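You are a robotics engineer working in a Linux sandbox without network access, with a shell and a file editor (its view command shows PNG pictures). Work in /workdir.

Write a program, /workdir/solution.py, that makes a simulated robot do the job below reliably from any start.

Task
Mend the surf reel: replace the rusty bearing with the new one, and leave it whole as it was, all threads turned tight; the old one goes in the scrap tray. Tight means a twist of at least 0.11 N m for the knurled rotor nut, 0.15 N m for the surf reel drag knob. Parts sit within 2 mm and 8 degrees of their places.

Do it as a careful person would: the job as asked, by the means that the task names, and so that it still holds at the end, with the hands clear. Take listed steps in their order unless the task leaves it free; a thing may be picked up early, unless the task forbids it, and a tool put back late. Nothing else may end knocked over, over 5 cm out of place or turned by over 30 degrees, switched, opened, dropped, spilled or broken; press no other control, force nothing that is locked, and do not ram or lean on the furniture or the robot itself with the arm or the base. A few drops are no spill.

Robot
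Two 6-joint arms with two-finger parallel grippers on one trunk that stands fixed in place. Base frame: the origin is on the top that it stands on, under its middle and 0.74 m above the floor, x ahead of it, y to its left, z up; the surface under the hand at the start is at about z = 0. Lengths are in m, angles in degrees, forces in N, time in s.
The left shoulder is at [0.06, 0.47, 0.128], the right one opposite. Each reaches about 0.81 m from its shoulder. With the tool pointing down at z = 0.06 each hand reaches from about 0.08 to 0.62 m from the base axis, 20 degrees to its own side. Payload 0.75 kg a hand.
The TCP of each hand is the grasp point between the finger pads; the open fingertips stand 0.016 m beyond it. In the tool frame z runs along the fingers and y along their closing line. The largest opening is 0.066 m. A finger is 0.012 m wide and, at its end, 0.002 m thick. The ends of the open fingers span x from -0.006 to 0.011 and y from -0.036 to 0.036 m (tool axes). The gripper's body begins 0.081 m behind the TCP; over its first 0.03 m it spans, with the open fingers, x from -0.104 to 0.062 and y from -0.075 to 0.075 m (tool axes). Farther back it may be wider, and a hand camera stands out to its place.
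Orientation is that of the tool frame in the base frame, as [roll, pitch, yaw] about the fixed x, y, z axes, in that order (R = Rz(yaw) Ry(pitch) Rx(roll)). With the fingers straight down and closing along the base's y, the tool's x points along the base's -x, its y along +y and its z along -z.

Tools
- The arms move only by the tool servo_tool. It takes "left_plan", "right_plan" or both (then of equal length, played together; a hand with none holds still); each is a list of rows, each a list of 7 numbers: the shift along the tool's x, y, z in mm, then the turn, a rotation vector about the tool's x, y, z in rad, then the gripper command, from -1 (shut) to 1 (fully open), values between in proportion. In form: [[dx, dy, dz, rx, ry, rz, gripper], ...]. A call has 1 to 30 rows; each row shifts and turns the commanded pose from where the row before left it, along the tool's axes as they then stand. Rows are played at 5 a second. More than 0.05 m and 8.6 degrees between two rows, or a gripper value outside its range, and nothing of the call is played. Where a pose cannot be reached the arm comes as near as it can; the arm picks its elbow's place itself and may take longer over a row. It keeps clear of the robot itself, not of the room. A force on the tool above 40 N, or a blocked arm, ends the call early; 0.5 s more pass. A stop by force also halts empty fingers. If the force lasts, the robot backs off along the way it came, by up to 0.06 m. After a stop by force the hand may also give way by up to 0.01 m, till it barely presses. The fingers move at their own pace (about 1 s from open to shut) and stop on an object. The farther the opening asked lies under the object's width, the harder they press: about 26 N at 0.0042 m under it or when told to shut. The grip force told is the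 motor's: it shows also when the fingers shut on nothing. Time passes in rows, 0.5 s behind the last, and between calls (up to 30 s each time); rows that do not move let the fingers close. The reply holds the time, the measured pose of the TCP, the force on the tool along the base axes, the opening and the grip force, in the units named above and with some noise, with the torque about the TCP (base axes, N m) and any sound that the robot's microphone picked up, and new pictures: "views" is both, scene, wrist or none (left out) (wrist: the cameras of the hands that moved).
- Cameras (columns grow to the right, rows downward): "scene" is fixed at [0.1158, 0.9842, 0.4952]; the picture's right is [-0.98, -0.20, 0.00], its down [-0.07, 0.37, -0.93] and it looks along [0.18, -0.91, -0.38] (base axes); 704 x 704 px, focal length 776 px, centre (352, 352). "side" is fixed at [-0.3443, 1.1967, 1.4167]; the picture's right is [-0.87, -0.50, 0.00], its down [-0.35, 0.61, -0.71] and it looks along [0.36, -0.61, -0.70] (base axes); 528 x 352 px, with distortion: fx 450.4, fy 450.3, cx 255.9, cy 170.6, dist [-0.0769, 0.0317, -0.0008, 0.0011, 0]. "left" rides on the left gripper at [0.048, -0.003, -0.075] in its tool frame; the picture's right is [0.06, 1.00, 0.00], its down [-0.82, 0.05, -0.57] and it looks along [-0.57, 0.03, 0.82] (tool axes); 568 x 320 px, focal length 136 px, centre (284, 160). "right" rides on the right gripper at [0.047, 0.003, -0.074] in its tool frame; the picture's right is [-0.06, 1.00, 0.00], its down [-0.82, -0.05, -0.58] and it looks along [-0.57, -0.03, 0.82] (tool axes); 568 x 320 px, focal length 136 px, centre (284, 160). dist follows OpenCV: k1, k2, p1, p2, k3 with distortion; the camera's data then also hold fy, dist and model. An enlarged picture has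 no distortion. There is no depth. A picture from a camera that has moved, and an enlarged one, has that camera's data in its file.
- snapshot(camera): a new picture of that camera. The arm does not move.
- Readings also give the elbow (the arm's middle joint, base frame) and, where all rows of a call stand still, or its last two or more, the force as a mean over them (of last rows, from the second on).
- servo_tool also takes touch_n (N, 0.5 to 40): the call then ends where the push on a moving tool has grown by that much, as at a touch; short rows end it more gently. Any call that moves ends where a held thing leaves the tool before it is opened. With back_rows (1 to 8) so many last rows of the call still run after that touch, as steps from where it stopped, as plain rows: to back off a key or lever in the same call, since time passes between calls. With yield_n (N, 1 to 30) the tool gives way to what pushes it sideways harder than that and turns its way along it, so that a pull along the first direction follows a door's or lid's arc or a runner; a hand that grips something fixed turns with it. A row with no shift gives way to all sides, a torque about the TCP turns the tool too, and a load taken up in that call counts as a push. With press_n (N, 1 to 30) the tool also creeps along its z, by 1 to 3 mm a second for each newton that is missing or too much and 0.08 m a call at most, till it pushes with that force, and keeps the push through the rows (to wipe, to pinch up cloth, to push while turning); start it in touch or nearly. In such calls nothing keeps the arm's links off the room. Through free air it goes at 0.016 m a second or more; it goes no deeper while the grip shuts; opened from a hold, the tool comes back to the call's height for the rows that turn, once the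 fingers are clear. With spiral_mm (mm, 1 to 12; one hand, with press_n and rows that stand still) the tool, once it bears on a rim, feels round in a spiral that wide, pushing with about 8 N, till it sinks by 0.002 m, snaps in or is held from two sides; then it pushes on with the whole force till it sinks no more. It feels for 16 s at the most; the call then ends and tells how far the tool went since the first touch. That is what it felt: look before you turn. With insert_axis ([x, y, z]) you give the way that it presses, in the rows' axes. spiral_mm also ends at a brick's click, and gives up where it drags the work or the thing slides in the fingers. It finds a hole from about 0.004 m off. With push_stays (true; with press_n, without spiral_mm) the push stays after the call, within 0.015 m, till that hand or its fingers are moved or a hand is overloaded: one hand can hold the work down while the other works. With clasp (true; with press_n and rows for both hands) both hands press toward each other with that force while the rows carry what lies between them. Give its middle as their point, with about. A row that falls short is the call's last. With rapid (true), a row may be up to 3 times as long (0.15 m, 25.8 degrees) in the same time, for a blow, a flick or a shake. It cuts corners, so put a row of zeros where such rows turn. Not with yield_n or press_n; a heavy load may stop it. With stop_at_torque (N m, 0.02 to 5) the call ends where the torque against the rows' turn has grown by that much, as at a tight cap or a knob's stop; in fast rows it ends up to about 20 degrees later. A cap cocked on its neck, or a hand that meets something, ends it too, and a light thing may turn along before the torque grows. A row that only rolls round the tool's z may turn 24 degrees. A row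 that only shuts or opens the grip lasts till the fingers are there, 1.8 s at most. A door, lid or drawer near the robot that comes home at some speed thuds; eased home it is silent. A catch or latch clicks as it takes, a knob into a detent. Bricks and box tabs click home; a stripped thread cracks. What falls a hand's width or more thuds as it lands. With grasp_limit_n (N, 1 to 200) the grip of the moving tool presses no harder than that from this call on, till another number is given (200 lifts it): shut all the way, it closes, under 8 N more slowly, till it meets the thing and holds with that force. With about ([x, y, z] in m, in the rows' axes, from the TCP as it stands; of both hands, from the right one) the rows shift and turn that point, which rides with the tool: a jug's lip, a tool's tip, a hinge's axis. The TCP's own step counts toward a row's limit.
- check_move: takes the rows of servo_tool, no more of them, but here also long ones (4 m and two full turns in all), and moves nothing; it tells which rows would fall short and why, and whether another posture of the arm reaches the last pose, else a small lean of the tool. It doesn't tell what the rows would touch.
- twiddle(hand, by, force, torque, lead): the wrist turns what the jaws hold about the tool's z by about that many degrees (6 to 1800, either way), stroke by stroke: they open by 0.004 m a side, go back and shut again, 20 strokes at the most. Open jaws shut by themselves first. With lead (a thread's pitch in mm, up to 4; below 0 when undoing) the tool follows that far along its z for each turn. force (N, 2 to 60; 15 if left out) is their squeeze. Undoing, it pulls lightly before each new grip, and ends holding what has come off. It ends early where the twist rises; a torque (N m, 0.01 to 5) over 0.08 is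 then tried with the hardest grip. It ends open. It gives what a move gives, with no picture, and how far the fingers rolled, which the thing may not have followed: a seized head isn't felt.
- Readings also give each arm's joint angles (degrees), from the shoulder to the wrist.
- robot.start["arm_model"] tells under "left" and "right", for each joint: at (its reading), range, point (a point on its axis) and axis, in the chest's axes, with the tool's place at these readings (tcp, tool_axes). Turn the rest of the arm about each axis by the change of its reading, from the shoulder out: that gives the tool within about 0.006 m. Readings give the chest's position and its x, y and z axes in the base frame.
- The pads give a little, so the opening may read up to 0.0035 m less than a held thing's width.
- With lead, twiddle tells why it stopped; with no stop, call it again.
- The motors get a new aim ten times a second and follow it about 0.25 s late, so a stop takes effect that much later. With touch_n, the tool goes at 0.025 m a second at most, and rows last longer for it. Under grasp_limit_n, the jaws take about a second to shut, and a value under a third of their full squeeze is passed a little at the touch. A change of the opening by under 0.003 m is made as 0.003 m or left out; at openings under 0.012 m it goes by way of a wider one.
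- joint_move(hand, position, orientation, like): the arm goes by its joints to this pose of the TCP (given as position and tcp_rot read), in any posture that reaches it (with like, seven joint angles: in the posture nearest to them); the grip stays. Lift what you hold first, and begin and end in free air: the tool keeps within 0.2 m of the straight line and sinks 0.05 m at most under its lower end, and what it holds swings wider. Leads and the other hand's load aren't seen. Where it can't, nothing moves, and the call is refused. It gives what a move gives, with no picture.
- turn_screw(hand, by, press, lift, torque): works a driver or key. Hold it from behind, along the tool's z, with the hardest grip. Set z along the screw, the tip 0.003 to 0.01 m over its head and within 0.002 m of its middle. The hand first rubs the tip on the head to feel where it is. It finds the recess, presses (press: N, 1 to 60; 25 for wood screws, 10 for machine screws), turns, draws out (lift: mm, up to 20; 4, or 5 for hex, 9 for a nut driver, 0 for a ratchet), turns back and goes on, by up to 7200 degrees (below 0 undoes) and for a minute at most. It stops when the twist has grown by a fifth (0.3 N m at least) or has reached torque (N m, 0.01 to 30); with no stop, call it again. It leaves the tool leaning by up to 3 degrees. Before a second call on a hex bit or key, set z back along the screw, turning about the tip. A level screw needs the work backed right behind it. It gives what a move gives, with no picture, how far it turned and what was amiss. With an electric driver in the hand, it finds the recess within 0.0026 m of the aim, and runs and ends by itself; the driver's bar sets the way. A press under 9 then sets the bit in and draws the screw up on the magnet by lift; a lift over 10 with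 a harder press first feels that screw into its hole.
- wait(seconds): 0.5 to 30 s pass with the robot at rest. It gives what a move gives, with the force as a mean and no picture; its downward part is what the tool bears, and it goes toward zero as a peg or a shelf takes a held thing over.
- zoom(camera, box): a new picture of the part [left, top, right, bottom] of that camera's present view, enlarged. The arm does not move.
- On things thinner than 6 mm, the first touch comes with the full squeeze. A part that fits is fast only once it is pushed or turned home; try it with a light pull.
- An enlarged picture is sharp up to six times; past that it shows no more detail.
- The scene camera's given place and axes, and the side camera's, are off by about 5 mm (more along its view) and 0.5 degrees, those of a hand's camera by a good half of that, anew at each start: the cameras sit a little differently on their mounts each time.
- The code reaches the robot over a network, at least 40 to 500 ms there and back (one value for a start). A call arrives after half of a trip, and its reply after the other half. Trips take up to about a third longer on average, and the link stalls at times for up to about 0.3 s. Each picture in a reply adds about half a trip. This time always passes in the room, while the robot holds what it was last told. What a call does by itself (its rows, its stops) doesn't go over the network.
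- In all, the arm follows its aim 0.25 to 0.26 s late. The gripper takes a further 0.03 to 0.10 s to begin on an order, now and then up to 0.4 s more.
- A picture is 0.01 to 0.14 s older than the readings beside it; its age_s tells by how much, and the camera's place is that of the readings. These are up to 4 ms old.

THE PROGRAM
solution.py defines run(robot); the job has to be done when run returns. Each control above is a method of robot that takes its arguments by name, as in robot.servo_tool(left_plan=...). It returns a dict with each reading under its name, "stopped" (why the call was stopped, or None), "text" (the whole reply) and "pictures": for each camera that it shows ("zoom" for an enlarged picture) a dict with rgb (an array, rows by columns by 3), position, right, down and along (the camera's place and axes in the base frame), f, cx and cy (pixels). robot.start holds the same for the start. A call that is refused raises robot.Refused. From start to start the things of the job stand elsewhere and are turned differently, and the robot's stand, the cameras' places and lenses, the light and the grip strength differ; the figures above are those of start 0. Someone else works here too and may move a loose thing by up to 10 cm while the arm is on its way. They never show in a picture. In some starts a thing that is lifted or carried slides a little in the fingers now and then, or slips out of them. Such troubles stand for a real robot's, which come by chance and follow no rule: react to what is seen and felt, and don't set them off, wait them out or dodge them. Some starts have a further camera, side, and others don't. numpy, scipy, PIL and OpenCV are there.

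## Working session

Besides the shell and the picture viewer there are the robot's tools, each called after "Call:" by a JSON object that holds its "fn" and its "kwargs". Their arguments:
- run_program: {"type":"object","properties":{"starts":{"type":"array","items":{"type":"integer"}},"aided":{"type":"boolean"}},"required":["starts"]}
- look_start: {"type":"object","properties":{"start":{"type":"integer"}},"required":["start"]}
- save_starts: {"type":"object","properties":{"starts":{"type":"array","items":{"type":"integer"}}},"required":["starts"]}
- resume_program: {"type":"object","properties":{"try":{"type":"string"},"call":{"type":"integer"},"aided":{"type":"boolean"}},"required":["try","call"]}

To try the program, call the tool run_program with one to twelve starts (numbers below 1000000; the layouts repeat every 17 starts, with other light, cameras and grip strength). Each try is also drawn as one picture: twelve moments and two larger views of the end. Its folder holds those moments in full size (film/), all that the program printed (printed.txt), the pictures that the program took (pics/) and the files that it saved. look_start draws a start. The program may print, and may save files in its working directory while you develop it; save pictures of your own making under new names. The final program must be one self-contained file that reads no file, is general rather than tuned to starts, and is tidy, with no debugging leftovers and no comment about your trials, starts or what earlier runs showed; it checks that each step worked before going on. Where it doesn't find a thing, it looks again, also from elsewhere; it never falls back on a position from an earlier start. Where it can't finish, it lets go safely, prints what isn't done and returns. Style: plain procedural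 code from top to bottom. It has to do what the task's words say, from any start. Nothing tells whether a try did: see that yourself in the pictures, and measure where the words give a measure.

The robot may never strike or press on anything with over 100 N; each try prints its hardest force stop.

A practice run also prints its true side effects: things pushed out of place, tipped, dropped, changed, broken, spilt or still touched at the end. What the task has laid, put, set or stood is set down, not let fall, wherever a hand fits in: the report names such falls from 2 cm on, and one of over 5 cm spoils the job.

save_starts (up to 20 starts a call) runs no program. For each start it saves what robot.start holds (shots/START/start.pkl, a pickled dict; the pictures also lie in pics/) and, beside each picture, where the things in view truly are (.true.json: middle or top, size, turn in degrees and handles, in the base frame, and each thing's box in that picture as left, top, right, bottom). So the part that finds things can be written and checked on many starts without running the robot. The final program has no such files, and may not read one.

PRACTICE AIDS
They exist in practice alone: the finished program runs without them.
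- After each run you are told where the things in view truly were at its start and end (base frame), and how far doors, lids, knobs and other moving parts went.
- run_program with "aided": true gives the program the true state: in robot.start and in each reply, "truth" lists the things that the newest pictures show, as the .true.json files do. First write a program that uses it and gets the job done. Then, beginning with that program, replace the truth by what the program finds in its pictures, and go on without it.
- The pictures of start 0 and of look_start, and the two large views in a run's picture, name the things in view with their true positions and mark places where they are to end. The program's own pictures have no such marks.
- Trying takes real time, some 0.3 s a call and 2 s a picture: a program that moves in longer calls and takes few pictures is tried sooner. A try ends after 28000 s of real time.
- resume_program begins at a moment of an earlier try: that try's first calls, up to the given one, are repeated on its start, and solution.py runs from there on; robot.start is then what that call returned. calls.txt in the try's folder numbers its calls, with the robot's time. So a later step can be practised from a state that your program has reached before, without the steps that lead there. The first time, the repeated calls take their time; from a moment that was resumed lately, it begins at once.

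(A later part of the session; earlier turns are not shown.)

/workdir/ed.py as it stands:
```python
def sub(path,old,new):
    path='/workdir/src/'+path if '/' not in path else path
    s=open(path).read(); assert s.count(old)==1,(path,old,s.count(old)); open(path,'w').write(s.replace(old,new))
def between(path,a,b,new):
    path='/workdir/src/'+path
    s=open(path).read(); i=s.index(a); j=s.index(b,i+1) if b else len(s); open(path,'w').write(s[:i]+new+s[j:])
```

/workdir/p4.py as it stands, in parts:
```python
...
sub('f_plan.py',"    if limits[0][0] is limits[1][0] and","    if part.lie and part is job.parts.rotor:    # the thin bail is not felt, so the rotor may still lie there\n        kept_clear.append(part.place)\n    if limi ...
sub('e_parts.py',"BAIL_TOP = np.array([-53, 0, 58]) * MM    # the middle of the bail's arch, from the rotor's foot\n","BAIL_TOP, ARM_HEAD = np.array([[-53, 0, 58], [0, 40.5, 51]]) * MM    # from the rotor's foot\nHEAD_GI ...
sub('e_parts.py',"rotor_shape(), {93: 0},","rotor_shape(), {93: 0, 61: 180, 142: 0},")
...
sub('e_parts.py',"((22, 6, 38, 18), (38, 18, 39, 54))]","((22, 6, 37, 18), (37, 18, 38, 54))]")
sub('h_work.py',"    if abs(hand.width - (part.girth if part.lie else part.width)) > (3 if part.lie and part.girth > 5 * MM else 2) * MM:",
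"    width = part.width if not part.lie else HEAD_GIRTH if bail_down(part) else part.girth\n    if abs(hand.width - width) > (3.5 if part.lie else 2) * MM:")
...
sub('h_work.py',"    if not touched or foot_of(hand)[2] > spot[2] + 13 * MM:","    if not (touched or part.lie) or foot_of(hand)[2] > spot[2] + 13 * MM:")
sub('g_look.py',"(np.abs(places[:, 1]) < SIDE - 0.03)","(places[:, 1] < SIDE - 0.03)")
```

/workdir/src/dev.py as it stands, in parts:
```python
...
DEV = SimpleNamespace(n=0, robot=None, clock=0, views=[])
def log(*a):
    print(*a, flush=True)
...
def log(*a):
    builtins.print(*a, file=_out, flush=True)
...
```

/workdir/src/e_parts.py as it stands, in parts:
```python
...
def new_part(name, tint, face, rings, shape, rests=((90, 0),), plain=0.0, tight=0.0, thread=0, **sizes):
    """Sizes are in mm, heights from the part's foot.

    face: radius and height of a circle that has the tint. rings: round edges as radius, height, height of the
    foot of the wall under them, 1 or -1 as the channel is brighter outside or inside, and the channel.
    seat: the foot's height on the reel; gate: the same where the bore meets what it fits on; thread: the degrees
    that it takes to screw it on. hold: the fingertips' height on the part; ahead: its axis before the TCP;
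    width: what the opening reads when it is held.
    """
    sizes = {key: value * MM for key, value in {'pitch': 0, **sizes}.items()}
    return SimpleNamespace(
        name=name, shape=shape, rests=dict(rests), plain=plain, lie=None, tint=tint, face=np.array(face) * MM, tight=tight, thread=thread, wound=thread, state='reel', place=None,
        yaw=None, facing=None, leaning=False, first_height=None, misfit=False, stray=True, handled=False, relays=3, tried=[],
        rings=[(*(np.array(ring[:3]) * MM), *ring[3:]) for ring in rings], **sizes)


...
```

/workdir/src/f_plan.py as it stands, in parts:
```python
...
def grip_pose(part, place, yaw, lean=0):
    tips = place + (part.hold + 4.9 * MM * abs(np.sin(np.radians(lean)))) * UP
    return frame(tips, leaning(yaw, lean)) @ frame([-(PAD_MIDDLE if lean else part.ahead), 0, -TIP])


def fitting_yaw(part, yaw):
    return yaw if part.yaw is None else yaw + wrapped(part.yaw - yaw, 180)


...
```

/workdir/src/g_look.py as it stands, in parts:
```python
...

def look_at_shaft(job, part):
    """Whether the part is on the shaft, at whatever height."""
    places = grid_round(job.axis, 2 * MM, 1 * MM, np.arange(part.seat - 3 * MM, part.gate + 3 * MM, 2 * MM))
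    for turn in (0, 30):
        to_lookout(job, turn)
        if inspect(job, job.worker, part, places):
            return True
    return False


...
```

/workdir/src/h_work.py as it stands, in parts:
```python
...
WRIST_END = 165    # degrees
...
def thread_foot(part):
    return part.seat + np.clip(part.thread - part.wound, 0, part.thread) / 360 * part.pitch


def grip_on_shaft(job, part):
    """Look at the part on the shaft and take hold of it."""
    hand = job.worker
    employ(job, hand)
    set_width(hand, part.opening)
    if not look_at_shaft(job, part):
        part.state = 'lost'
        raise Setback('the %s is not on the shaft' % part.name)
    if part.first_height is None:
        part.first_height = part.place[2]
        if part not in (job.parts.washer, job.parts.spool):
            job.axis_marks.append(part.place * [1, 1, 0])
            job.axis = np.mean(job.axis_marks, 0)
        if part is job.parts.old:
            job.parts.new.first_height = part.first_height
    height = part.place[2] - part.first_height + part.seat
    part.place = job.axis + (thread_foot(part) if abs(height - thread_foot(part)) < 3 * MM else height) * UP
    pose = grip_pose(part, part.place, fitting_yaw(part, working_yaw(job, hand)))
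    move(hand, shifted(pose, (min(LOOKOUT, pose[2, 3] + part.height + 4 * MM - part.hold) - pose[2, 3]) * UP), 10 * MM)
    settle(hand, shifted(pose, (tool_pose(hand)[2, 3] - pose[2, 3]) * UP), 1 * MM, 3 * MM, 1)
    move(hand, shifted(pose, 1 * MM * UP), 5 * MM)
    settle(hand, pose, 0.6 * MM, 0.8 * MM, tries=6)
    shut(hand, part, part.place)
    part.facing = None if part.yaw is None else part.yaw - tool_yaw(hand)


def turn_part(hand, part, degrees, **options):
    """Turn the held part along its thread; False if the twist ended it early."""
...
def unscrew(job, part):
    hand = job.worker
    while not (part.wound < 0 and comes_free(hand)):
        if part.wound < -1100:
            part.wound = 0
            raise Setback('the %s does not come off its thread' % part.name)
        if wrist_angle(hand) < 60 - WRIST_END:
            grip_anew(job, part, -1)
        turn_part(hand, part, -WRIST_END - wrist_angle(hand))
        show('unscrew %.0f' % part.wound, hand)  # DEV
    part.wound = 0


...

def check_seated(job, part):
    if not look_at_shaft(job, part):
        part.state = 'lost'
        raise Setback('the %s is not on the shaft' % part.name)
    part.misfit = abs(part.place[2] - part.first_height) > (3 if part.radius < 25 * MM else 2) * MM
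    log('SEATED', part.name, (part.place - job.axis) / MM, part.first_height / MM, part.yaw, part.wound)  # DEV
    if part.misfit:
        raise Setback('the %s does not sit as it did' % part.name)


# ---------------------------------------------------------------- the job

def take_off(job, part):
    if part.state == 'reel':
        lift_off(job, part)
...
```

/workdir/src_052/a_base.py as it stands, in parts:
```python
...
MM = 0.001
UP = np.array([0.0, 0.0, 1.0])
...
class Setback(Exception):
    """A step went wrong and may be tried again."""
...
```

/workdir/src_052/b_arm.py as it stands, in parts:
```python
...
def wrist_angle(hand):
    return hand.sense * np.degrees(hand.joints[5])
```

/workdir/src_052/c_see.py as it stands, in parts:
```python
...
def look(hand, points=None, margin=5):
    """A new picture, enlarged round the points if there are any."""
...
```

```bash
cd /workdir && cat > e.py <<'E'
from ed import *
between('h_work.py',"    if part.first_height is None:","    pose = grip_pose(part, part.place, fitting_yaw(part, working_yaw","""    if not part.handled and part not in (job.parts.washer, job.parts.spool):
        job.axis_marks.append(part.place * [1, 1, 0])
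        job.axis = np.mean(job.axis_marks, 0)
    part.place = job.axis + (thread_foot(part) if abs(part.place[2] - thread_foot(part)) < 3.5 * MM else part.place[2]) * UP
""")
between('h_work.py',"def check_seated","# ----","""def check_seated(job, part):
    \"\"\"See that the part is down on its seat; a doubtful height gets a second look.\"\"\"
    for turns in ((0, 30), (-30, 15)):
        if not look_at_shaft(job, part, turns):
            part.state = 'lost'
            raise Setback('the %s is not on the shaft' % part.name)
        part.misfit = part.place[2] > part.seat + (2 if part.radius > 25 * MM else 3.5) * MM or part.wound < part.thread - 540
        log('SEATED', part.name, (part.place - job.axis) / MM, part.seat / MM, part.yaw, part.wound)  # DEV
        if not part.misfit:
            return
    raise Setback('the %s is not down on its seat' % part.name)


""")
sub('g_look.py',"def look_at_shaft(job, part):","def look_at_shaft(job, part, turns=(0, 30)):")
sub('g_look.py',"    for turn in (0, 30):\n        to_lookout","    for turn in turns:\n        to_lookout")
sub('e_parts.py',"first_height=None, ","")
sub('h_work.py',"""        turn_part(hand, part, -WRIST_END - wrist_angle(hand))
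""","""        turn_part(hand, part, -WRIST_END - wrist_angle(hand) if part.wound < part.thread - 50 else -6)    # gently while it is tight
""")
E
python3 e.py; grep -n first_height src/*.py; grep -h "^shut on drag knob\|^shut on rotor nut" -A2 runs/055_start12[47]/log.txt | grep "^unscrew" | cut -c1-130 | head -5
```

```text
unscrew 1312 t 129.3 p [240.6  24.7 186.6] tilt [-0.6  1.2] yaw -263.1 F [-4.5, 9.9, 4.2] T [0.03, 0.08, -0.03] w 0.006 33.0  []
unscrew 1133 t 140.6 p [240.7  24.5 190.2] tilt [-0.4  0.5] yaw -262.9 F [-2.0, 1.6, 0.6] T [0.04, 0.09, -0.04] w 0.006 32.7  []
unscrew 954 t 148.0 p [240.9  23.4 191.5] tilt [-0.1  0.1] yaw -263.3 F [-2.5, 4.1, 0.0] T [-0.14, 0.04, -0.01] w 0.006 33.0  []
unscrew 774 t 159.5 p [240.7  24.4 191.8] tilt [-0.1  0.6] yaw -263.0 F [-0.2, 4.6, 0.3] T [0.04, 0.05, -0.03] w 0.006 33.1  []
unscrew 595 t 167.8 p [240.8  23.3 189.5] tilt [-0.3  0.4] yaw -263.2 F [-1.1, 2.0, 0.4] T [-0.18, -0.02, -0.02] w 0.006 33.3  []
```

```bash
cd /workdir && cat mk.sh && ls src && wc -l src/*.py && cat src/y7.py 2>/dev/null; cat y7.py 2>/dev/null; cat src/empty.py empty.py 2>/dev/null
```

```text
#!/bin/bash
# usage: mk.sh main.py
cd /workdir; cat src/a_base.py src/dev.py src/[b-y]_*.py $1 > solution.py; python3 -m py_compile solution.py
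a_base.py
b_arm.py
c_see.py
d_stand.py
dev.py
e_parts.py
e_topple.py
f_plan.py
g_look.py
h_work.py
    79 src/a_base.py
   266 src/b_arm.py
   161 src/c_see.py
   109 src/d_stand.py
    96 src/dev.py
   190 src/e_parts.py
   119 src/e_topple.py
   361 src/f_plan.py
   292 src/g_look.py
   617 src/h_work.py
  2290 total
_check_bail = check_bail
def check_bail(job, rotor):
    if not hasattr(DEV, 'forced'):
        job.bail_at_first += 14; job.fallen = True; log('DROP (forced bail)')
    DEV.forced = True
    _check_bail(job, rotor)
```

```bash
cd /workdir && cat src/h_work.py
```

```text
# ---------------------------------------------------------------- handling

WRIST_END = 165    # degrees
FLAT = 12 * MM     # parts lower than this are taken with the fingertips on the table
BAIL_OPENING = 30 * MM


def shut(hand, part, place):
    """Grip the part that stands at the place."""
    set_width(hand, 0)
    show('shut on ' + part.name, hand)  # DEV
    width = part.width if not part.lie else HEAD_GIRTH if bail_down(part) else part.girth
    if abs(hand.width - width) > (3.5 if part.lie else 2) * MM or hand.width < 1 * MM:
        set_width(hand, part.opening)
        raise Setback('the fingers did not close on the ' + part.name)
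    hand.load, hand.span, part.handled = part, hand.width, True
    hand.hold = inverse(tool_pose(hand)) @ frame(place, downward(tool_yaw(hand)))


def let_go(hand):
    part, hand.load = hand.load, None
    set_width(hand, part.opening)


def rise(hand, height, stride=8 * MM):
    pose = tool_pose(hand)
    if height > pose[2, 3]:
        move(hand, shifted(pose, (height - pose[2, 3]) * UP), stride)


def foot_of(hand):
    return carry(tool_pose(hand), hand.hold[:3, 3])


def both_hands(job, first):
    return first, job.left if first is job.right else job.right


def plan_pick(job, part, taker, least=6 * MM):
    """The most useful way in which one of the hands can take the part from the table, or None."""
    hands = both_hands(job, taker)
    if part.lie and part is job.parts.rotor:
        plans = (plan_rotor_grip(job, hand, part, least, swing) for swing in (38, 48, 27, 15, 3, -12, -27) for hand in hands)
    elif part.lie:
        plans = (plan_righting(job, hand, part, least, enough) for enough in (60, 0) for hand in hands)
    else:
        plans = (plan_grip(job, hand, part, part.place, leans, least) for leans in ((0,), LEANS) for hand in hands)
    plan = next(filter(None, plans), None)
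    if not plan and part is job.parts.knob and not part.lie:    # by its rim instead of its wing
        part.lie = SimpleNamespace(tilt=0, way=0)
        plan = plan_pick(job, part, taker, least)
        part.lie = plan and part.lie
    return plan


def neighbours(job, part, place):
    """The other loose parts near the place that a hand can take, the nearest first."""
    near = [other for other in vars(job.parts).values() if other is not part and other.state == 'table'
            and not in_tray(job, other.place) and np.linalg.norm(other.place - place) < 0.12 + other.radius]
    return sorted((other for other in near if plan_pick(job, other, job.worker)), key=lambda other: np.linalg.norm(other.place - place))


def in_the_way(job, part, taker):
    """The neighbours that have to go if the part is to be taken, the telling one first; none if moving them is no help."""
    near = neighbours(job, part, part.place)
    for count in range(1, len(near) + 1):
        for gone in near[:count]:
            gone.state = 'gone'
        plan = plan_pick(job, part, taker)
        for gone in near[:count]:
            gone.state = 'table'
        if plan:
            return near[count - 1::-1]
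    return []


def shift_aside(job, part):
    pick_up(job, part, job.worker)
    put_aside(job, part, job.worker)


def way_to_pick(job, part, taker):
    """A plan for taking the part, with neighbours moved away if need be; failing that, one for pushing it into the open."""
    for _ in range(4):
        plan = plan_pick(job, part, taker)
        near = [] if plan else in_the_way(job, part, taker)
        if not near:
            plan = (plan or plan_pick(job, part, taker, 3 * MM) or plan_sweep(job, both_hands(job, taker), part)
                    or plan_pick(job, part, taker, 0))
            if plan:
                return plan
            near = [] if part.tried else neighbours(job, part, part.place)
        if not near:
            break
        part.stray = True
        persist(job, shift_aside, near[0])
    part.state, part.tried = 'lost', []
    raise Setback('the hands have no room for the ' + part.name)


def push_along(job, part, plan):
    """Push the part with the nearly shut fingers, and see where it has got to."""
    hand = plan.hand
    log('SWEEP', part.name, hand.name, part.place, plan.push, round(heading(plan.pose()[:3, 1]) - 90), np.degrees(plan.pose()[:2, 2]).round(), part.lie)  # DEV
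    set_width(hand, PUSH_WIDTH)
    part.state, part.handled, start = 'lost', True, plan.pose()
    travel(job, hand, start @ BACK_OFF)
    settle(hand, start @ BACK_OFF, 2 * MM, 3 * MM, 1.2)
    slide(hand, shifted(start, -4 * MM * UP) if top_of(part) < FLAT else start, 4 * MM, 6, 7 * MM)
    relax(hand)
    if tool_pose(hand)[2, 3] < start[2, 3] + 8 * MM:
        slide(hand, shifted(tool_pose(hand), plan.push), 5 * MM, 9, 10 * MM)
        relax(hand)
        move(hand, shifted(start, 2 * MM * UP), 0.015)
        part.place = part.place + plan.push / 2
    withdraw(hand, TRAVEL)
    find_on_table(job, part)


def hover_over(job, part, taker):
    """Bring a hand over the part, see it from there and give the plan for taking it."""
    for _ in range(7):
        plan = way_to_pick(job, part, taker)
        hand, pose = plan.hand, plan.pose()
        employ(job, hand)
        if plan.push is not None:
            push_along(job, part, plan)
            continue
        least = min(room_for(job, hand, part, pose), 6 * MM) - 3 * MM
        log('PICK', part.name, hand.name, part.place, round(heading(pose[:3, 1]) - 90), np.degrees(pose[:2, 2]).round(), room_for(job, hand, part, pose), part.lie)  # DEV
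        set_width(hand, part.opening)
        travel(job, hand, hover(part, pose))
        settle(hand, hover(part, pose), 2 * MM, 3 * MM, 1.2)
        if not any(inspect(job, hand, part, grid_round(part.place, radius * MM, 1.5 * MM, np.array([-4, 0, 4]) * MM)) for radius in (15, 30)):
            part.state, part.tried = 'lost', part.tried + [pose]
            raise Setback('the %s is not where it was' % part.name)
        change, pose = gap(pose, plan.pose()), plan.pose()
        if np.linalg.norm(change[3:]) < np.radians(20) and room_for(job, hand, part, pose) >= least:
            settle(hand, hover(part, pose), 1.2 * MM, 4 * MM, 1.2)
            return plan
    raise Setback('no grip on the %s is found' % part.name)


def pick_up(job, part, taker):
    """Take a part from the table; a toppled one so that it is more upright when it is put down."""
    plan = hover_over(job, part, taker)
    hand, pose = plan.hand, plan.pose()
    part.state, part.tried = 'lost', part.tried + [pose]    # till it is in the hand
    flat = part.height < FLAT and not part.lie
    by_bail = part.lie and part is job.parts.rotor
    if by_bail:
        set_width(hand, BAIL_OPENING)
    near = shifted(pose, (4.5 if flat else 5 if part.lie else 0) * MM * UP)
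    move(hand, near, 6 * MM)
    settle(hand, near, 0.6 * MM, 1.2 * MM, 1)
    if flat or part.lie:
        slide(hand, shifted(pose, -(9 if flat else 1) * MM * UP))
        relax(hand)
    if flat:
        part.place = np.r_[part.place[:2], carry(tool_pose(hand), [[-1.5 * MM, 0, TOUCH], [8.3 * MM, 0, TOUCH]])[:, 2].min()]
    if by_bail:
        set_width(hand, 0)
        if hand.width < 1 * MM:    # the wire may have passed behind the short pads
            set_width(hand, BAIL_OPENING)
            move(hand, tool_pose(hand) @ frame([0, 0, -5 * MM]), 3 * MM)
    shut(hand, part, part.place)
    if part.lie:
        hand.hold, part.yaw = inverse(plan.release) @ frame(np.zeros(3), downward(0)), None
    part.state, part.leaning, part.tried = 'held', plan.leaning, []
    part.facing = None if part.yaw is None else part.yaw - tool_yaw(hand)
    rise(hand, tool_pose(hand)[2, 3] + 10 * MM, 5 * MM)


def set_down(job, part, spot, pose):
    """Lower the held part till it stands, let go and see that it stays."""
    hand, above = job.active, shifted(pose, 22 * MM * UP)
    log('SET DOWN', part.name, hand.name, spot)  # DEV
    travel(job, hand, above)
    settle(hand, above, 2 * MM, 3 * MM, 1)
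    for _ in range(3):
        touched = not slide(hand, shifted(pose, -14 * MM * UP), 2 * MM)
        relax(hand)
        if foot_of(hand)[2] < spot[2] + 13 * MM:
            break
    if not (touched or part.lie) or foot_of(hand)[2] > spot[2] + 13 * MM:
        job.bare &= np.linalg.norm(MAP - spot, axis=-1) > part.radius
        job.to_clutter = distances(~job.bare)
        raise Setback('the %s did not come to stand on the table' % part.name)
    toppled = bool(part.lie)
    part.state, part.place, part.stray, part.lie = 'table', np.r_[foot_of(hand)[:2], spot[2]], False, None
    part.yaw = None if part.yaw is None else tool_yaw(hand) + part.facing
    let_go(hand)
    move(hand, tool_pose(hand) @ frame([0, 0, -0.075]) if toppled else hover(part, tool_pose(hand)), 7 * MM)
    if toppled or not inspect(job, hand, part, grid_round(part.place, 12 * MM, 1.5 * MM, np.array([-4, 0, 4]) * MM)):
        part.state = 'lost'
        find_on_table(job, part)


def put_aside(job, part, taker):
    """Set the held part down where the taker can get it; failing that, anywhere, and clear a place between the hands."""
    hand = job.active
    taker = hand if part.lie else taker
    found = free_spot(job, hand, part, taker)
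    if found:
        set_down(job, part, *found)
    elif hand is taker:
        raise GiveUp('there is no room on the table for the ' + part.name)
    else:
        put_aside(job, part, hand)
        near = neighbours(job, part, job.axis if job.handover is None else job.handover)
        if not near:
            raise GiveUp('the hands have no place to hand over the ' + part.name)
        persist(job, shift_aside, near[0])


def take_upright(job, part, taker):
    """Get the part into the taker's hand, handing it over by way of the table if need be."""
    for _ in range(6):
        if part.state == 'table':
            pick_up(job, part, taker)
        if job.active is taker and not part.leaning:
            return
        put_aside(job, part, taker)
    raise Setback('the %s cannot be taken upright' % part.name)


# ---------------------------------------------------------------- work at the shaft

def thread_foot(part):
    return part.seat + np.clip(part.thread - part.wound, 0, part.thread) / 360 * part.pitch


def grip_on_shaft(job, part):
    """Look at the part on the shaft and take hold of it."""
    hand = job.worker
    employ(job, hand)
    set_width(hand, part.opening)
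    if not look_at_shaft(job, part):
        part.state = 'lost'
        raise Setback('the %s is not on the shaft' % part.name)
    if not part.handled and part not in (job.parts.washer, job.parts.spool):
        job.axis_marks.append(part.place * [1, 1, 0])
        job.axis = np.mean(job.axis_marks, 0)
    part.place = job.axis + (thread_foot(part) if abs(part.place[2] - thread_foot(part)) < 3.5 * MM else part.place[2]) * UP
    pose = grip_pose(part, part.place, fitting_yaw(part, working_yaw(job, hand)))
    move(hand, shifted(pose, (min(LOOKOUT, pose[2, 3] + part.height + 4 * MM - part.hold) - pose[2, 3]) * UP), 10 * MM)
    settle(hand, shifted(pose, (tool_pose(hand)[2, 3] - pose[2, 3]) * UP), 1 * MM, 3 * MM, 1)
    move(hand, shifted(pose, 1 * MM * UP), 5 * MM)
    settle(hand, pose, 0.6 * MM, 0.8 * MM, tries=6)
    shut(hand, part, part.place)
    part.facing = None if part.yaw is None else part.yaw - tool_yaw(hand)


def turn_part(hand, part, degrees, **options):
    """Turn the held part along its thread; False if the twist ended it early."""
    before, start = thread_foot(part), wrist_angle(hand)
    part.wound += degrees
    sink, part.wound = before - thread_foot(part), part.wound - degrees
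    whole = roll(hand, degrees, sink, **options)
    part.wound += wrist_angle(hand) - start
    return whole


def grip_anew(job, part, sense):
    """Open, wind the wrist back against the sense of the turning, and shut again."""
    hand, period = job.worker, 10 if part.yaw is None else 180
    let_go(hand)
    back = (WRIST_END + 2 + sense * wrist_angle(hand)) // period * period
    if back > 0:
        roll(hand, -sense * back)
    part.place = job.axis + thread_foot(part) * UP
    settle(hand, grip_pose(part, part.place, tool_yaw(hand)), 1.2 * MM, 1.5 * MM, 1.2, 10)
    shut(hand, part, part.place)


def comes_free(hand):
    """A light pull tells whether the part is off its thread."""
    before, sent, way = tool_pose(hand), hand.sent, hand.way
    slide(hand, shifted(before, 12 * MM * UP), 2 * MM, 7, 7 * MM)
    show('tug %.1f' % ((tool_pose(hand)[2, 3] - before[2, 3]) / MM), hand)  # DEV
    if tool_pose(hand)[2, 3] - before[2, 3] > 3.5 * MM:
        return True
    hand.way = way
    command(hand, [sent])
    return False


def unscrew(job, part):
    hand = job.worker
    while not (part.wound < 0 and comes_free(hand)):
        if part.wound < -1100:
            part.wound = 0
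            raise Setback('the %s does not come off its thread' % part.name)
        if wrist_angle(hand) < 60 - WRIST_END:
            grip_anew(job, part, -1)
        turn_part(hand, part, -WRIST_END - wrist_angle(hand) if part.wound < part.thread - 50 else -6)    # gently while it is tight
        show('unscrew %.0f' % part.wound, hand)  # DEV
    part.wound = 0


def lift_off(job, part):
    """Take the part off the shaft."""
    hand = job.worker
    grip_on_shaft(job, part)
    if part.thread:
        unscrew(job, part)
    if part in (job.parts.old, job.parts.new):
        clear = shifted(tool_pose(hand), max(part.gate + 5 * MM - foot_of(hand)[2], 4 * MM) * UP)
        if not slide(hand, clear, 2.5 * MM, 15, 15 * MM, wiggle=23):
            raise Setback('the %s is stuck' % part.name)
    for _ in range(3):
        rise(hand, tool_pose(hand)[2, 3] + SHAFT_TOP + 12 * MM - foot_of(hand)[2], 5 * MM)
        if foot_of(hand)[2] > SHAFT_TOP + 5 * MM:
            part.state, part.leaning, part.misfit = 'held', False, False
            return
    raise Setback('the %s does not come off the shaft' % part.name)


def measure_hold(hand, part):
    """See how the part sits in the fingers."""
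    view = look(hand, around(part, foot_of(hand), 8 * MM) if part.radius < 0.04 else foot_of(hand) + part.face[1] * UP + 0.032 * circle(8))
    if part.width < part.radius:    # the fingers hide all but the near rim, which tells little of its height
        seen = measure(view, part, foot_of(hand) + np.outer(np.arange(-8, 8, 0.5) * MM, view.tool[:3, 0]), 1 * MM, None, 0.14)
    else:
        places = grid_round(foot_of(hand), 6 * MM, 1 * MM, np.arange(-6, 5, 2) * MM)
        seen = measure(view, part, places, 2 * MM, view.tool[:3, 1], 0.3)
    if seen is None or abs(seen.tilt) > 4.5:
        raise Setback('the %s sits askew in the fingers' % part.name)
    foot = carry(inverse(view.tool), seen.place)
    log('hold', part.name, (foot / MM).round(1), 'expected', (hand.hold[:3, 3] / MM).round(1), 'tilt', round(seen.tilt, 1))  # DEV
    if abs(foot[0] - part.ahead) > 4 * MM:
        raise Setback('the %s has slid in the fingers' % part.name)
    hand.hold = frame(foot)


def goes_on(job, part):
    """Whether the part that has been lowered on what it fits on has gone over it; a thread is started."""
    hand = job.worker
    depth = part.gate - foot_of(hand)[2]
    log('gate', part.name, (foot_of(hand) - job.axis) / MM)  # DEV
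    if part.thread and depth > (-1.5 if part is job.parts.knob else 2) * MM:
        relax(hand)
        part.state, part.wound = 'reel', 0
        turn_part(hand, part, min(120, WRIST_END - wrist_angle(hand)), stop_at_torque=0.2)
        if depth < 2 * MM and comes_free(hand):
            part.state = 'held'
        return part.state == 'reel'
    if part is job.parts.new and -1 * MM < depth < 2 * MM:
        slide(hand, shifted(tool_pose(hand), -7 * MM * UP), 1.5 * MM, 8, wiggle=23)
    return foot_of(hand)[2] < part.gate - 2 * MM


def thread_on(job, part):
    """Put the held part over the shaft and lower it as far as it goes without screwing."""
    hand = job.worker
    yaw = job.bail - part.facing if part is job.parts.rotor else working_yaw(job, hand)

    def over_axis(height, offset=0.0):
        return frame(job.axis + offset + height * UP, downward(yaw)) @ frame(-hand.hold[:3, 3])

    travel(job, hand, over_axis(SHAFT_TOP + 15 * MM))
    measure_hold(hand, part)
    settle(hand, over_axis(SHAFT_TOP + 7 * MM), 0.8 * MM)
    if part.gate < SHAFT_TOP and not slide(hand, over_axis(part.gate + 5 * MM), 4 * MM, 7, 6 * MM):
        raise Setback('the %s does not go over the shaft' % part.name)
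    for offset in np.r_[np.zeros((2, 3)), 1 * MM * circle(4), 1.8 * MM * circle(6)]:
        above = over_axis(part.gate + 3.5 * MM, offset)
        if settle(hand, above, 0.35 * MM, 2 * MM, tries=10) or settle(hand, above, 0.7 * MM, 2 * MM, 1.2):
            log('above', part.name, offset / MM, (foot_of(hand) - job.axis) / MM)  # DEV
            dip(hand, foot_of(hand)[2] - part.gate + 6 * MM)
            if goes_on(job, part):
                break
            relax(hand)
        rise(hand, over_axis(part.gate + 6 * MM)[2, 3], 3 * MM)
        move(hand, over_axis(part.gate + 6 * MM, offset), 3 * MM)
        measure_hold(hand, part)
    else:
        raise Setback('the %s does not go on' % part.name)
    part.state = 'reel'
    if not part.thread:
        down = shifted(tool_pose(hand), (part.seat - 6 * MM - foot_of(hand)[2]) * UP)
        for wiggle in (23, 23) if part is job.parts.new else (0, 0, 10, 10):
            slide(hand, down, 2.5 * MM, 8 if part is job.parts.new else 6, 6 * MM, wiggle)
            part.place = foot_of(hand)
            relax(hand)
            log('lowered', part.name, wiggle, part.place[2] / MM)  # DEV
            if part.place[2] < part.seat + 4 * MM:
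                break
        let_go(hand)
    log('down', part.name, (foot_of(hand) - job.axis) / MM)  # DEV


def press_home(job, part):
    """Press the bearing down on its seat with both fingertips."""
    hand = job.worker
    rise(hand, part.place[2] + part.height + TIP + 10 * MM)
    set_width(hand, 17 * MM)

    def tips_at(height):
        return frame(job.axis + height * UP, downward(working_yaw(job, hand))) @ frame([-PAD_MIDDLE, 0, -TIP])

    travel(job, hand, tips_at(part.place[2] + part.height + 6 * MM))
    settle(hand, tips_at(part.place[2] + part.height + 5 * MM), 0.6 * MM)
    slide(hand, tips_at(part.seat + part.height - 12 * MM), 2 * MM, 14, 9 * MM)
    part.place = job.axis + (tool_pose(hand)[2, 3] - TOUCH - part.height) * UP
    log('pressed', part.place / MM)  # DEV
    relax(hand)
    rise(hand, LOOKOUT)
    set_width(hand, part.opening)


def twist_felt(hand, rests):
    """The twist about the shaft: just after a turn, or the mean of what stays over some rests."""
    twists = [] if rests else [hand.reply[hand.name + '_ft_torque'][2]]
    for _ in range(rests):
        play(hand, still(hand))
        twists.append(hand.reply[hand.name + '_ft_torque'][2])
    log('      twists', twists)  # DEV
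    return np.mean(twists)


def screw_on(job, part):
    """Run the part down its thread, then tighten it step by step, feeling the twist beyond the wrist's own drag."""
    hand, drags, strained, wary = job.worker, [0.04], 0, 0
    if hand.load is None:
        grip_on_shaft(job, part)
    else:
        grip_anew(job, part, 1)
    while part.wound < part.thread + 720:
        if wrist_angle(hand) > WRIST_END - 15:
            grip_anew(job, part, 1)
        stroke = min(WRIST_END - wrist_angle(hand), part.thread - 150 - part.wound)
        if wary <= 0 and stroke > 15:
            if turn_part(hand, part, stroke, stop_at_torque=0.16):
                drags.append(twist_felt(hand, 2))
                show('screw %.0f' % part.wound, hand)  # DEV
                continue
            wary = 20
        step = 3.5 if wary > 0 else 12
        turn_part(hand, part, step)
        twist, wary = twist_felt(hand, 0) - np.median(drags), wary - step
        if twist > 0.06:
            twist = twist_felt(hand, 3) - np.median(drags)
        log('   tighten %.0f: %.3f' % (part.wound, twist), 'drag %.3f' % np.median(drags), 'z %.1f' % (tool_pose(hand)[2, 3] / MM))  # DEV
        if twist > 0.05:
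            strained, wary = strained + step, 16
        if twist > part.tight * (1.8 if strained < 140 else 1.3):
            let_go(hand)
            return
    part.misfit = True
    raise Setback('the %s does not get tight' % part.name)


def check_seated(job, part):
    """See that the part is down on its seat; a doubtful height gets a second look."""
    for turns in ((0, 30), (-30, 15)):
        if not look_at_shaft(job, part, turns):
            part.state = 'lost'
            raise Setback('the %s is not on the shaft' % part.name)
        part.misfit = part.place[2] > part.seat + (2 if part.radius > 25 * MM else 3.5) * MM or part.wound < part.thread - 540
        log('SEATED', part.name, (part.place - job.axis) / MM, part.seat / MM, part.yaw, part.wound)  # DEV
        if not part.misfit:
            return
    raise Setback('the %s is not down on its seat' % part.name)


# ---------------------------------------------------------------- the job

def take_off(job, part):
    if part.state == 'reel':
        lift_off(job, part)
    if part.state == 'table' and part.place[2] > 0.05:
        pick_up(job, part, job.worker)
    if part.state == 'held':
        put_aside(job, part, job.worker)


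def scrap(job, part):
    """Take the part off the reel and lay it in the scrap tray."""
    if part.state == 'reel':
        lift_off(job, part)
    for _ in range(4):
        nearer = min((job.right, job.left), key=lambda hand: np.linalg.norm(job.tray[:3, 3] - hand.pivots[1]))
        if part.state == 'table' and in_tray(job, part.place):
            if not part.relays or not plan_pick(job, part, nearer):
                return
            part.relays -= 1    # what has fallen in is taken up again and laid down properly, if it can be
        if part.state == 'table':
            pick_up(job, part, nearer)
        hand = job.active
        plan = plan_release(job, hand, part, job.tray[:3, 3] + TRAY_FLOOR * UP, (0, -15, 15), 6 * MM)
        if plan:
            job.tray = search(job, job.tray[:3, 3], tray_in, 'scrap tray')
            plan = plan_release(job, hand, part, job.tray[:3, 3] + TRAY_FLOOR * UP, (0, -15, 15), 6 * MM)
        if plan:
            set_down(job, part, job.tray[:3, 3] + TRAY_FLOOR * UP, plan[0])
            part.relays = 0
            job.tray = search(job, job.tray[:3, 3], tray_in, 'scrap tray')
        else:
            put_aside(job, part, nearer)
    raise Setback('the %s is not in the tray' % part.name)


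def fetch(job, part):
    """Take a part that has fallen beside the reel away from it, while the reel is stripped."""
    if part.state == 'table' and part.stray and np.linalg.norm((part.place - job.axis)[:2]) < 0.08 + part.radius:
        shift_aside(job, part)


def put_on(job, part):
    if part.state == 'reel' and part.misfit:
        take_off(job, part)
    if part.state != 'reel':
        take_upright(job, part, job.worker)
        thread_on(job, part)
    if part.thread:
        screw_on(job, part)
    if part is job.parts.new:
        press_home(job, part)
    rise(job.worker, LOOKOUT)
    check_seated(job, part)


def note_bail(job, part):
    """See how the rotor stands before the nut can take it round."""
    if not look_at_shaft(job, part):
        raise Setback('the bail is not to be seen')
    job.bail = part.yaw


def square_up(job, part):
    """Turn the rotor so that its bail stands as it did."""
    for _ in range(4):
        check_seated(job, part)
        if abs(wrapped(part.yaw - job.bail)) < 3.5:
            return
        grip_on_shaft(job, part)
        roll(job.worker, np.clip(wrapped(part.yaw - job.bail), *np.array([-WRIST_END, WRIST_END]) - wrist_angle(job.worker)))
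        relax(job.worker)
        let_go(job.worker)
        rise(job.worker, LOOKOUT)
    raise Setback('the bail does not stand as it did')


def check_bail(job, rotor):
    """If a falling part has knocked the bail round, open the reel again and put that right."""
    first, last = job.bail_at_first, glimpse_bail(job)
    log('LAST BAIL', first, last, job.bail + 90)  # DEV
    if job.fallen and first is not None and last is not None and abs(wrapped(last - first)) > 6.5:
        for step, part in ((take_off, job.parts.knob), (take_off, job.parts.spool), (note_bail, rotor)):
            persist(job, step, part)
        job.bail -= last - first
        for step, part in ((square_up, rotor), (put_on, job.parts.spool), (put_on, job.parts.knob)):
            persist(job, step, part)


def clear_hand(job):
    """After a setback: leave on the reel what is on the reel, set down what is held, and lift the hand."""
    hand, part = job.active, job.active.load
    if part and not holding(hand):
        part.state, part.place = 'lost', foot_of(hand)
    if part and part.state != 'held':
        hand.load = None
        relax(hand)
        set_width(hand, part.opening)
    withdraw(hand, TRAVEL)
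    if hand.load:
        put_aside(job, part, job.worker)


def persist(job, step, *part):
    for attempt in range(8):
        try:
            if attempt:
                clear_hand(job)
            if part and part[0].state == 'lost':
                whereabouts(job, *part)
            return step(job, *part)
        except Setback as setback:
            print('Trying again:', setback)
        except GiveUp:
            if step is take_off and part[0].state == 'lost':    # it may show once the reel is stripped
                return
            raise
    raise GiveUp('it went wrong too often')


def run(robot):
    dev_start(robot)  # DEV
    job = new_job(robot)
    parts = job.parts
    steps = ([('find the reel', find_reel), ('look round', survey)]
             + [('take off the ' + part.name, take_off, part) for part in (parts.knob, parts.spool, parts.washer)]
             + [('look at the bail', note_bail, parts.rotor)]
             + [('take off the ' + part.name, take_off, part) for part in (parts.nut, parts.rotor)]
             + [('scrap the rusty bearing', scrap, parts.old)]
             + [('have the %s at hand' % part.name, fetch, part) for part in (parts.knob, parts.spool, parts.washer, parts.nut)]
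             + [('put on the ' + part.name, put_on, part) for part in (parts.new, parts.rotor, parts.nut)]
             + [('square up the rotor', square_up, parts.rotor)]
             + [('put on the ' + part.name, put_on, part) for part in (parts.washer, parts.spool, parts.knob)]
             + [('check the bail', check_bail, parts.rotor)])
    try:
        while steps:
            dev_step(job, steps[0][0])  # DEV
            persist(job, *steps[0][1:])
            steps.pop(0)
        print('The reel is mended.')
    except GiveUp as reason:
        print('Giving up: %s. Not done: %s.' % (reason, ', '.join(step[0] for step in steps)))
    dev_step(job, 'end')  # DEV
    for _ in range(3):
        try:
            clear_hand(job)
            park(job, job.active)
            return
        except (Setback, GiveUp) as reason:
            print('While clearing the hand:', reason)
```

```bash
cd /workdir && cat src/dev.py; cat empty.py; grep -n "DEV\|log(\|show(\|draw(\|keep(" src/[a-h]_*.py | wc -l
```

```text
# DEV helpers
import pickle, os
np.set_printoptions(precision=4, suppress=True, linewidth=170)
DEV = SimpleNamespace(n=0, robot=None, clock=0, views=[])
def log(*a):
    print(*a, flush=True)
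def keep(hand, view):
    DEV.n += 1; view.n = DEV.n
    if DEV.robot is not None:
        os.makedirs('views', exist_ok=True)
        d = dict(view.__dict__); d['rgb'] = np.round(view.rgb).clip(0, 255).astype(np.uint8); d.update(hand=hand.name, width=hand.width, mount=hand.mount, offsets=hand.offsets)
        job = getattr(DEV, 'job', None)
        if job is not None:
            d['job'] = dict(stand=job.stand, tray=job.tray, axis=job.axis, ends=job.ends, to_tall=job.to_tall.astype(np.float16), bare=job.bare, worker=job.worker.name,
                            parts={k: {a: getattr(p, a) for a in ('place', 'state', 'lie', 'handled', 'yaw', 'stray')} for k, p in vars(job.parts).items()})
        pickle.dump(d, open('views/%03d.pkl' % DEV.n, 'wb'))
    return view
def draw(view, outline, camera, good, tag):
    im = np.ascontiguousarray(view.rgb[:, :, ::-1]).clip(0, 255).astype(np.uint8)
    for u, g in zip(project(view, outline[:, :3], camera), good):
        if np.abs(u).max() < 5000: cv2.circle(im, tuple(int(k) for k in u * 16), 12, (0, 255, 0) if g else (0, 0, 255), -1, cv2.LINE_AA, 4)
    os.makedirs('fits', exist_ok=True); cv2.imwrite('fits/%03d_%s.jpg' % (getattr(view, 'n', 0), tag), im)
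def truth(reply, name):
    T = reply['truth']; T = T['things'] if isinstance(T, dict) else T
    return next((t for t in T if t['name'] == name), None)
def show(tag, hand):
    r = hand.reply; h = hand.name; T = tool_pose(hand)
    log(tag, 't', r['clock'], 'p', (T[:3, 3] / MM).round(1), 'tilt', np.degrees(T[:2, 2]).round(1), 'yaw', round(heading(T[:3, 1]) - 90, 1), 'F', r[h + '_wrist_force'], 'T', r[h + '_ft_torque'], 'w', r[h + '_grip_width'], r[h + '_finger_force'], r['stopped'] or '', extra(r))
def extra(r):
    return [l for l in r['text'].split('\n') if not l.startswith(('left_', 'right_', 'clock', 'chest', 'left joints', 'right joints'))]
def save_state(name, **k):
    def strip(v):
        return SimpleNamespace(**{a: b for a, b in v.__dict__.items() if a not in ('robot', 'reply')}) if hasattr(v, 'robot') else v
    pickle.dump({a: strip(b) for a, b in k.items()}, open(name + '.pkl', 'wb'))
def load_state(robot, path):
    d = pickle.load(open('/workdir/runs/' + path + '.pkl', 'rb'))
    for v in d.values():
        if hasattr(v, 'told_mount'):
            v.robot = robot; note(v, robot.start)
    return d
def scene_zoom(robot, point, half=0.06, camera='scene'):
    c = DEV.scene; d = np.array(point) - c['position']; z = d @ c['along']
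    u, v, k = c['cx'] + c['f'] * (d @ c['right']) / z, c['cy'] + c['f'] * (d @ c['down']) / z, c['f'] * half / z
    return robot.zoom(camera='scene', box=[int(max(0, u - k)), int(max(0, v - k)), int(min(704, u + k)), int(min(704, v + k))])


def tr(robot,stand,names,z=.17,half=.04):
    zz=scene_zoom(robot,carry(stand,[0,0,z]),half)
    for n in names:
        t=truth(zz,n); log('   ',n,t and (t['centre'],t['size'],t['yaw'],t['tilt'],t['foot_top_z']))
    return zz
def resume(robot,path,start):
    DEV.robot=robot; DEV.scene=pickle.load(open('/workdir/shots/%d/start.pkl'%start,'rb'))['pictures']['scene']
    d=load_state(robot,path)
    for v in d.values():
        if hasattr(v,'told_mount') and not hasattr(v,'first_picture'): v.first_picture=pickle.load(open('/workdir/shots/%d/start.pkl'%start,'rb'))['pictures'][v.name]
    return d
def go(h,g,stride=.035,**k):
    move(h,g,stride); settle(h,g,**k)
def alltruth(zz):
    for t in zz['truth']:
        if t.get('centre') and t['centre'][1]<.5: log('     T',t['name'],t.get('centre'),t.get('size'),t.get('yaw'),t.get('tilt'),t.get('foot_top_z'))
def roll0(h,deg,rise=0,step=24,**o):
    n=int(np.ceil(abs(deg)/step))
    return play(h,[[0,0,-rise/MM/n,0,0,np.radians(deg/n),h.grip]]*n,**o)
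def putdown0(h,spot,z,width,yaw=0):
    go(h,frame(spot+[0,0,.23],downward(yaw)),across=2*MM,height=4*MM)
    go(h,frame(spot+[0,0,z+.012],downward(yaw)),across=1*MM)
    for dz in (.006,.003,.001,-.001,-.003,-.005):
        move(h,frame(spot+[0,0,z+dz],downward(yaw)),.004,rest=2); show('down',h)
        if h.reply[h.name+'_wrist_force'][2]>5: break
    set_width(h,width); move(h,frame(spot+[0,0,z+.03],downward(yaw)),.01); look(h,spot+.03*circle(8))
    go(h,frame(spot+[0,0,.23],downward(yaw)),across=2*MM,height=4*MM)
def dev_start(robot):
    import time
    DEV.robot = robot; DEV.scene = robot.start['pictures']['scene']; DEV.t0 = time.time()
def dev_step(job, name):
    import time
    h = job.active; DEV.job = job
    log('=== %s   t=%.0f real=%.0f view=%d' % (name, max(job.left.reply['clock'], job.right.reply['clock']), time.time() - DEV.t0, DEV.n))
    if 'truth' in h.robot.start and job.stand is not None:
        for t in h.robot.snapshot(camera=h.name).get('truth', []):
            if t.get('centre') and t['centre'][1] < .5 and t['name'] != 'leaflet': log('     T', t['name'], t['centre'], t.get('yaw'), t.get('tilt'))
import builtins
_out = open('log.txt', 'w')
def log(*a):
    builtins.print(*a, file=_out, flush=True)
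def print(*a):
    log(*a); builtins.print(*a, flush=True)
def draw_toppled(view, canvas, tag):
    im = cv2.resize(np.nan_to_num(view.rgb[:, :, ::-1]).clip(0, 255).astype(np.uint8), None, fx=2, fy=2)
    big = cv2.resize(canvas, None, fx=2, fy=2, interpolation=0)
    im[(big != np.roll(big, 1, 0)) | (big != np.roll(big, 1, 1))] = (255, 0, 255)
    DEV.last = im; DEV.k = getattr(DEV, 'k', 0) + 1
    if DEV.robot is not None:
        os.makedirs('fits', exist_ok=True); cv2.imwrite('fits/%03d_%s%d.jpg' % (DEV.n, tag, DEV.k), im)
56
```

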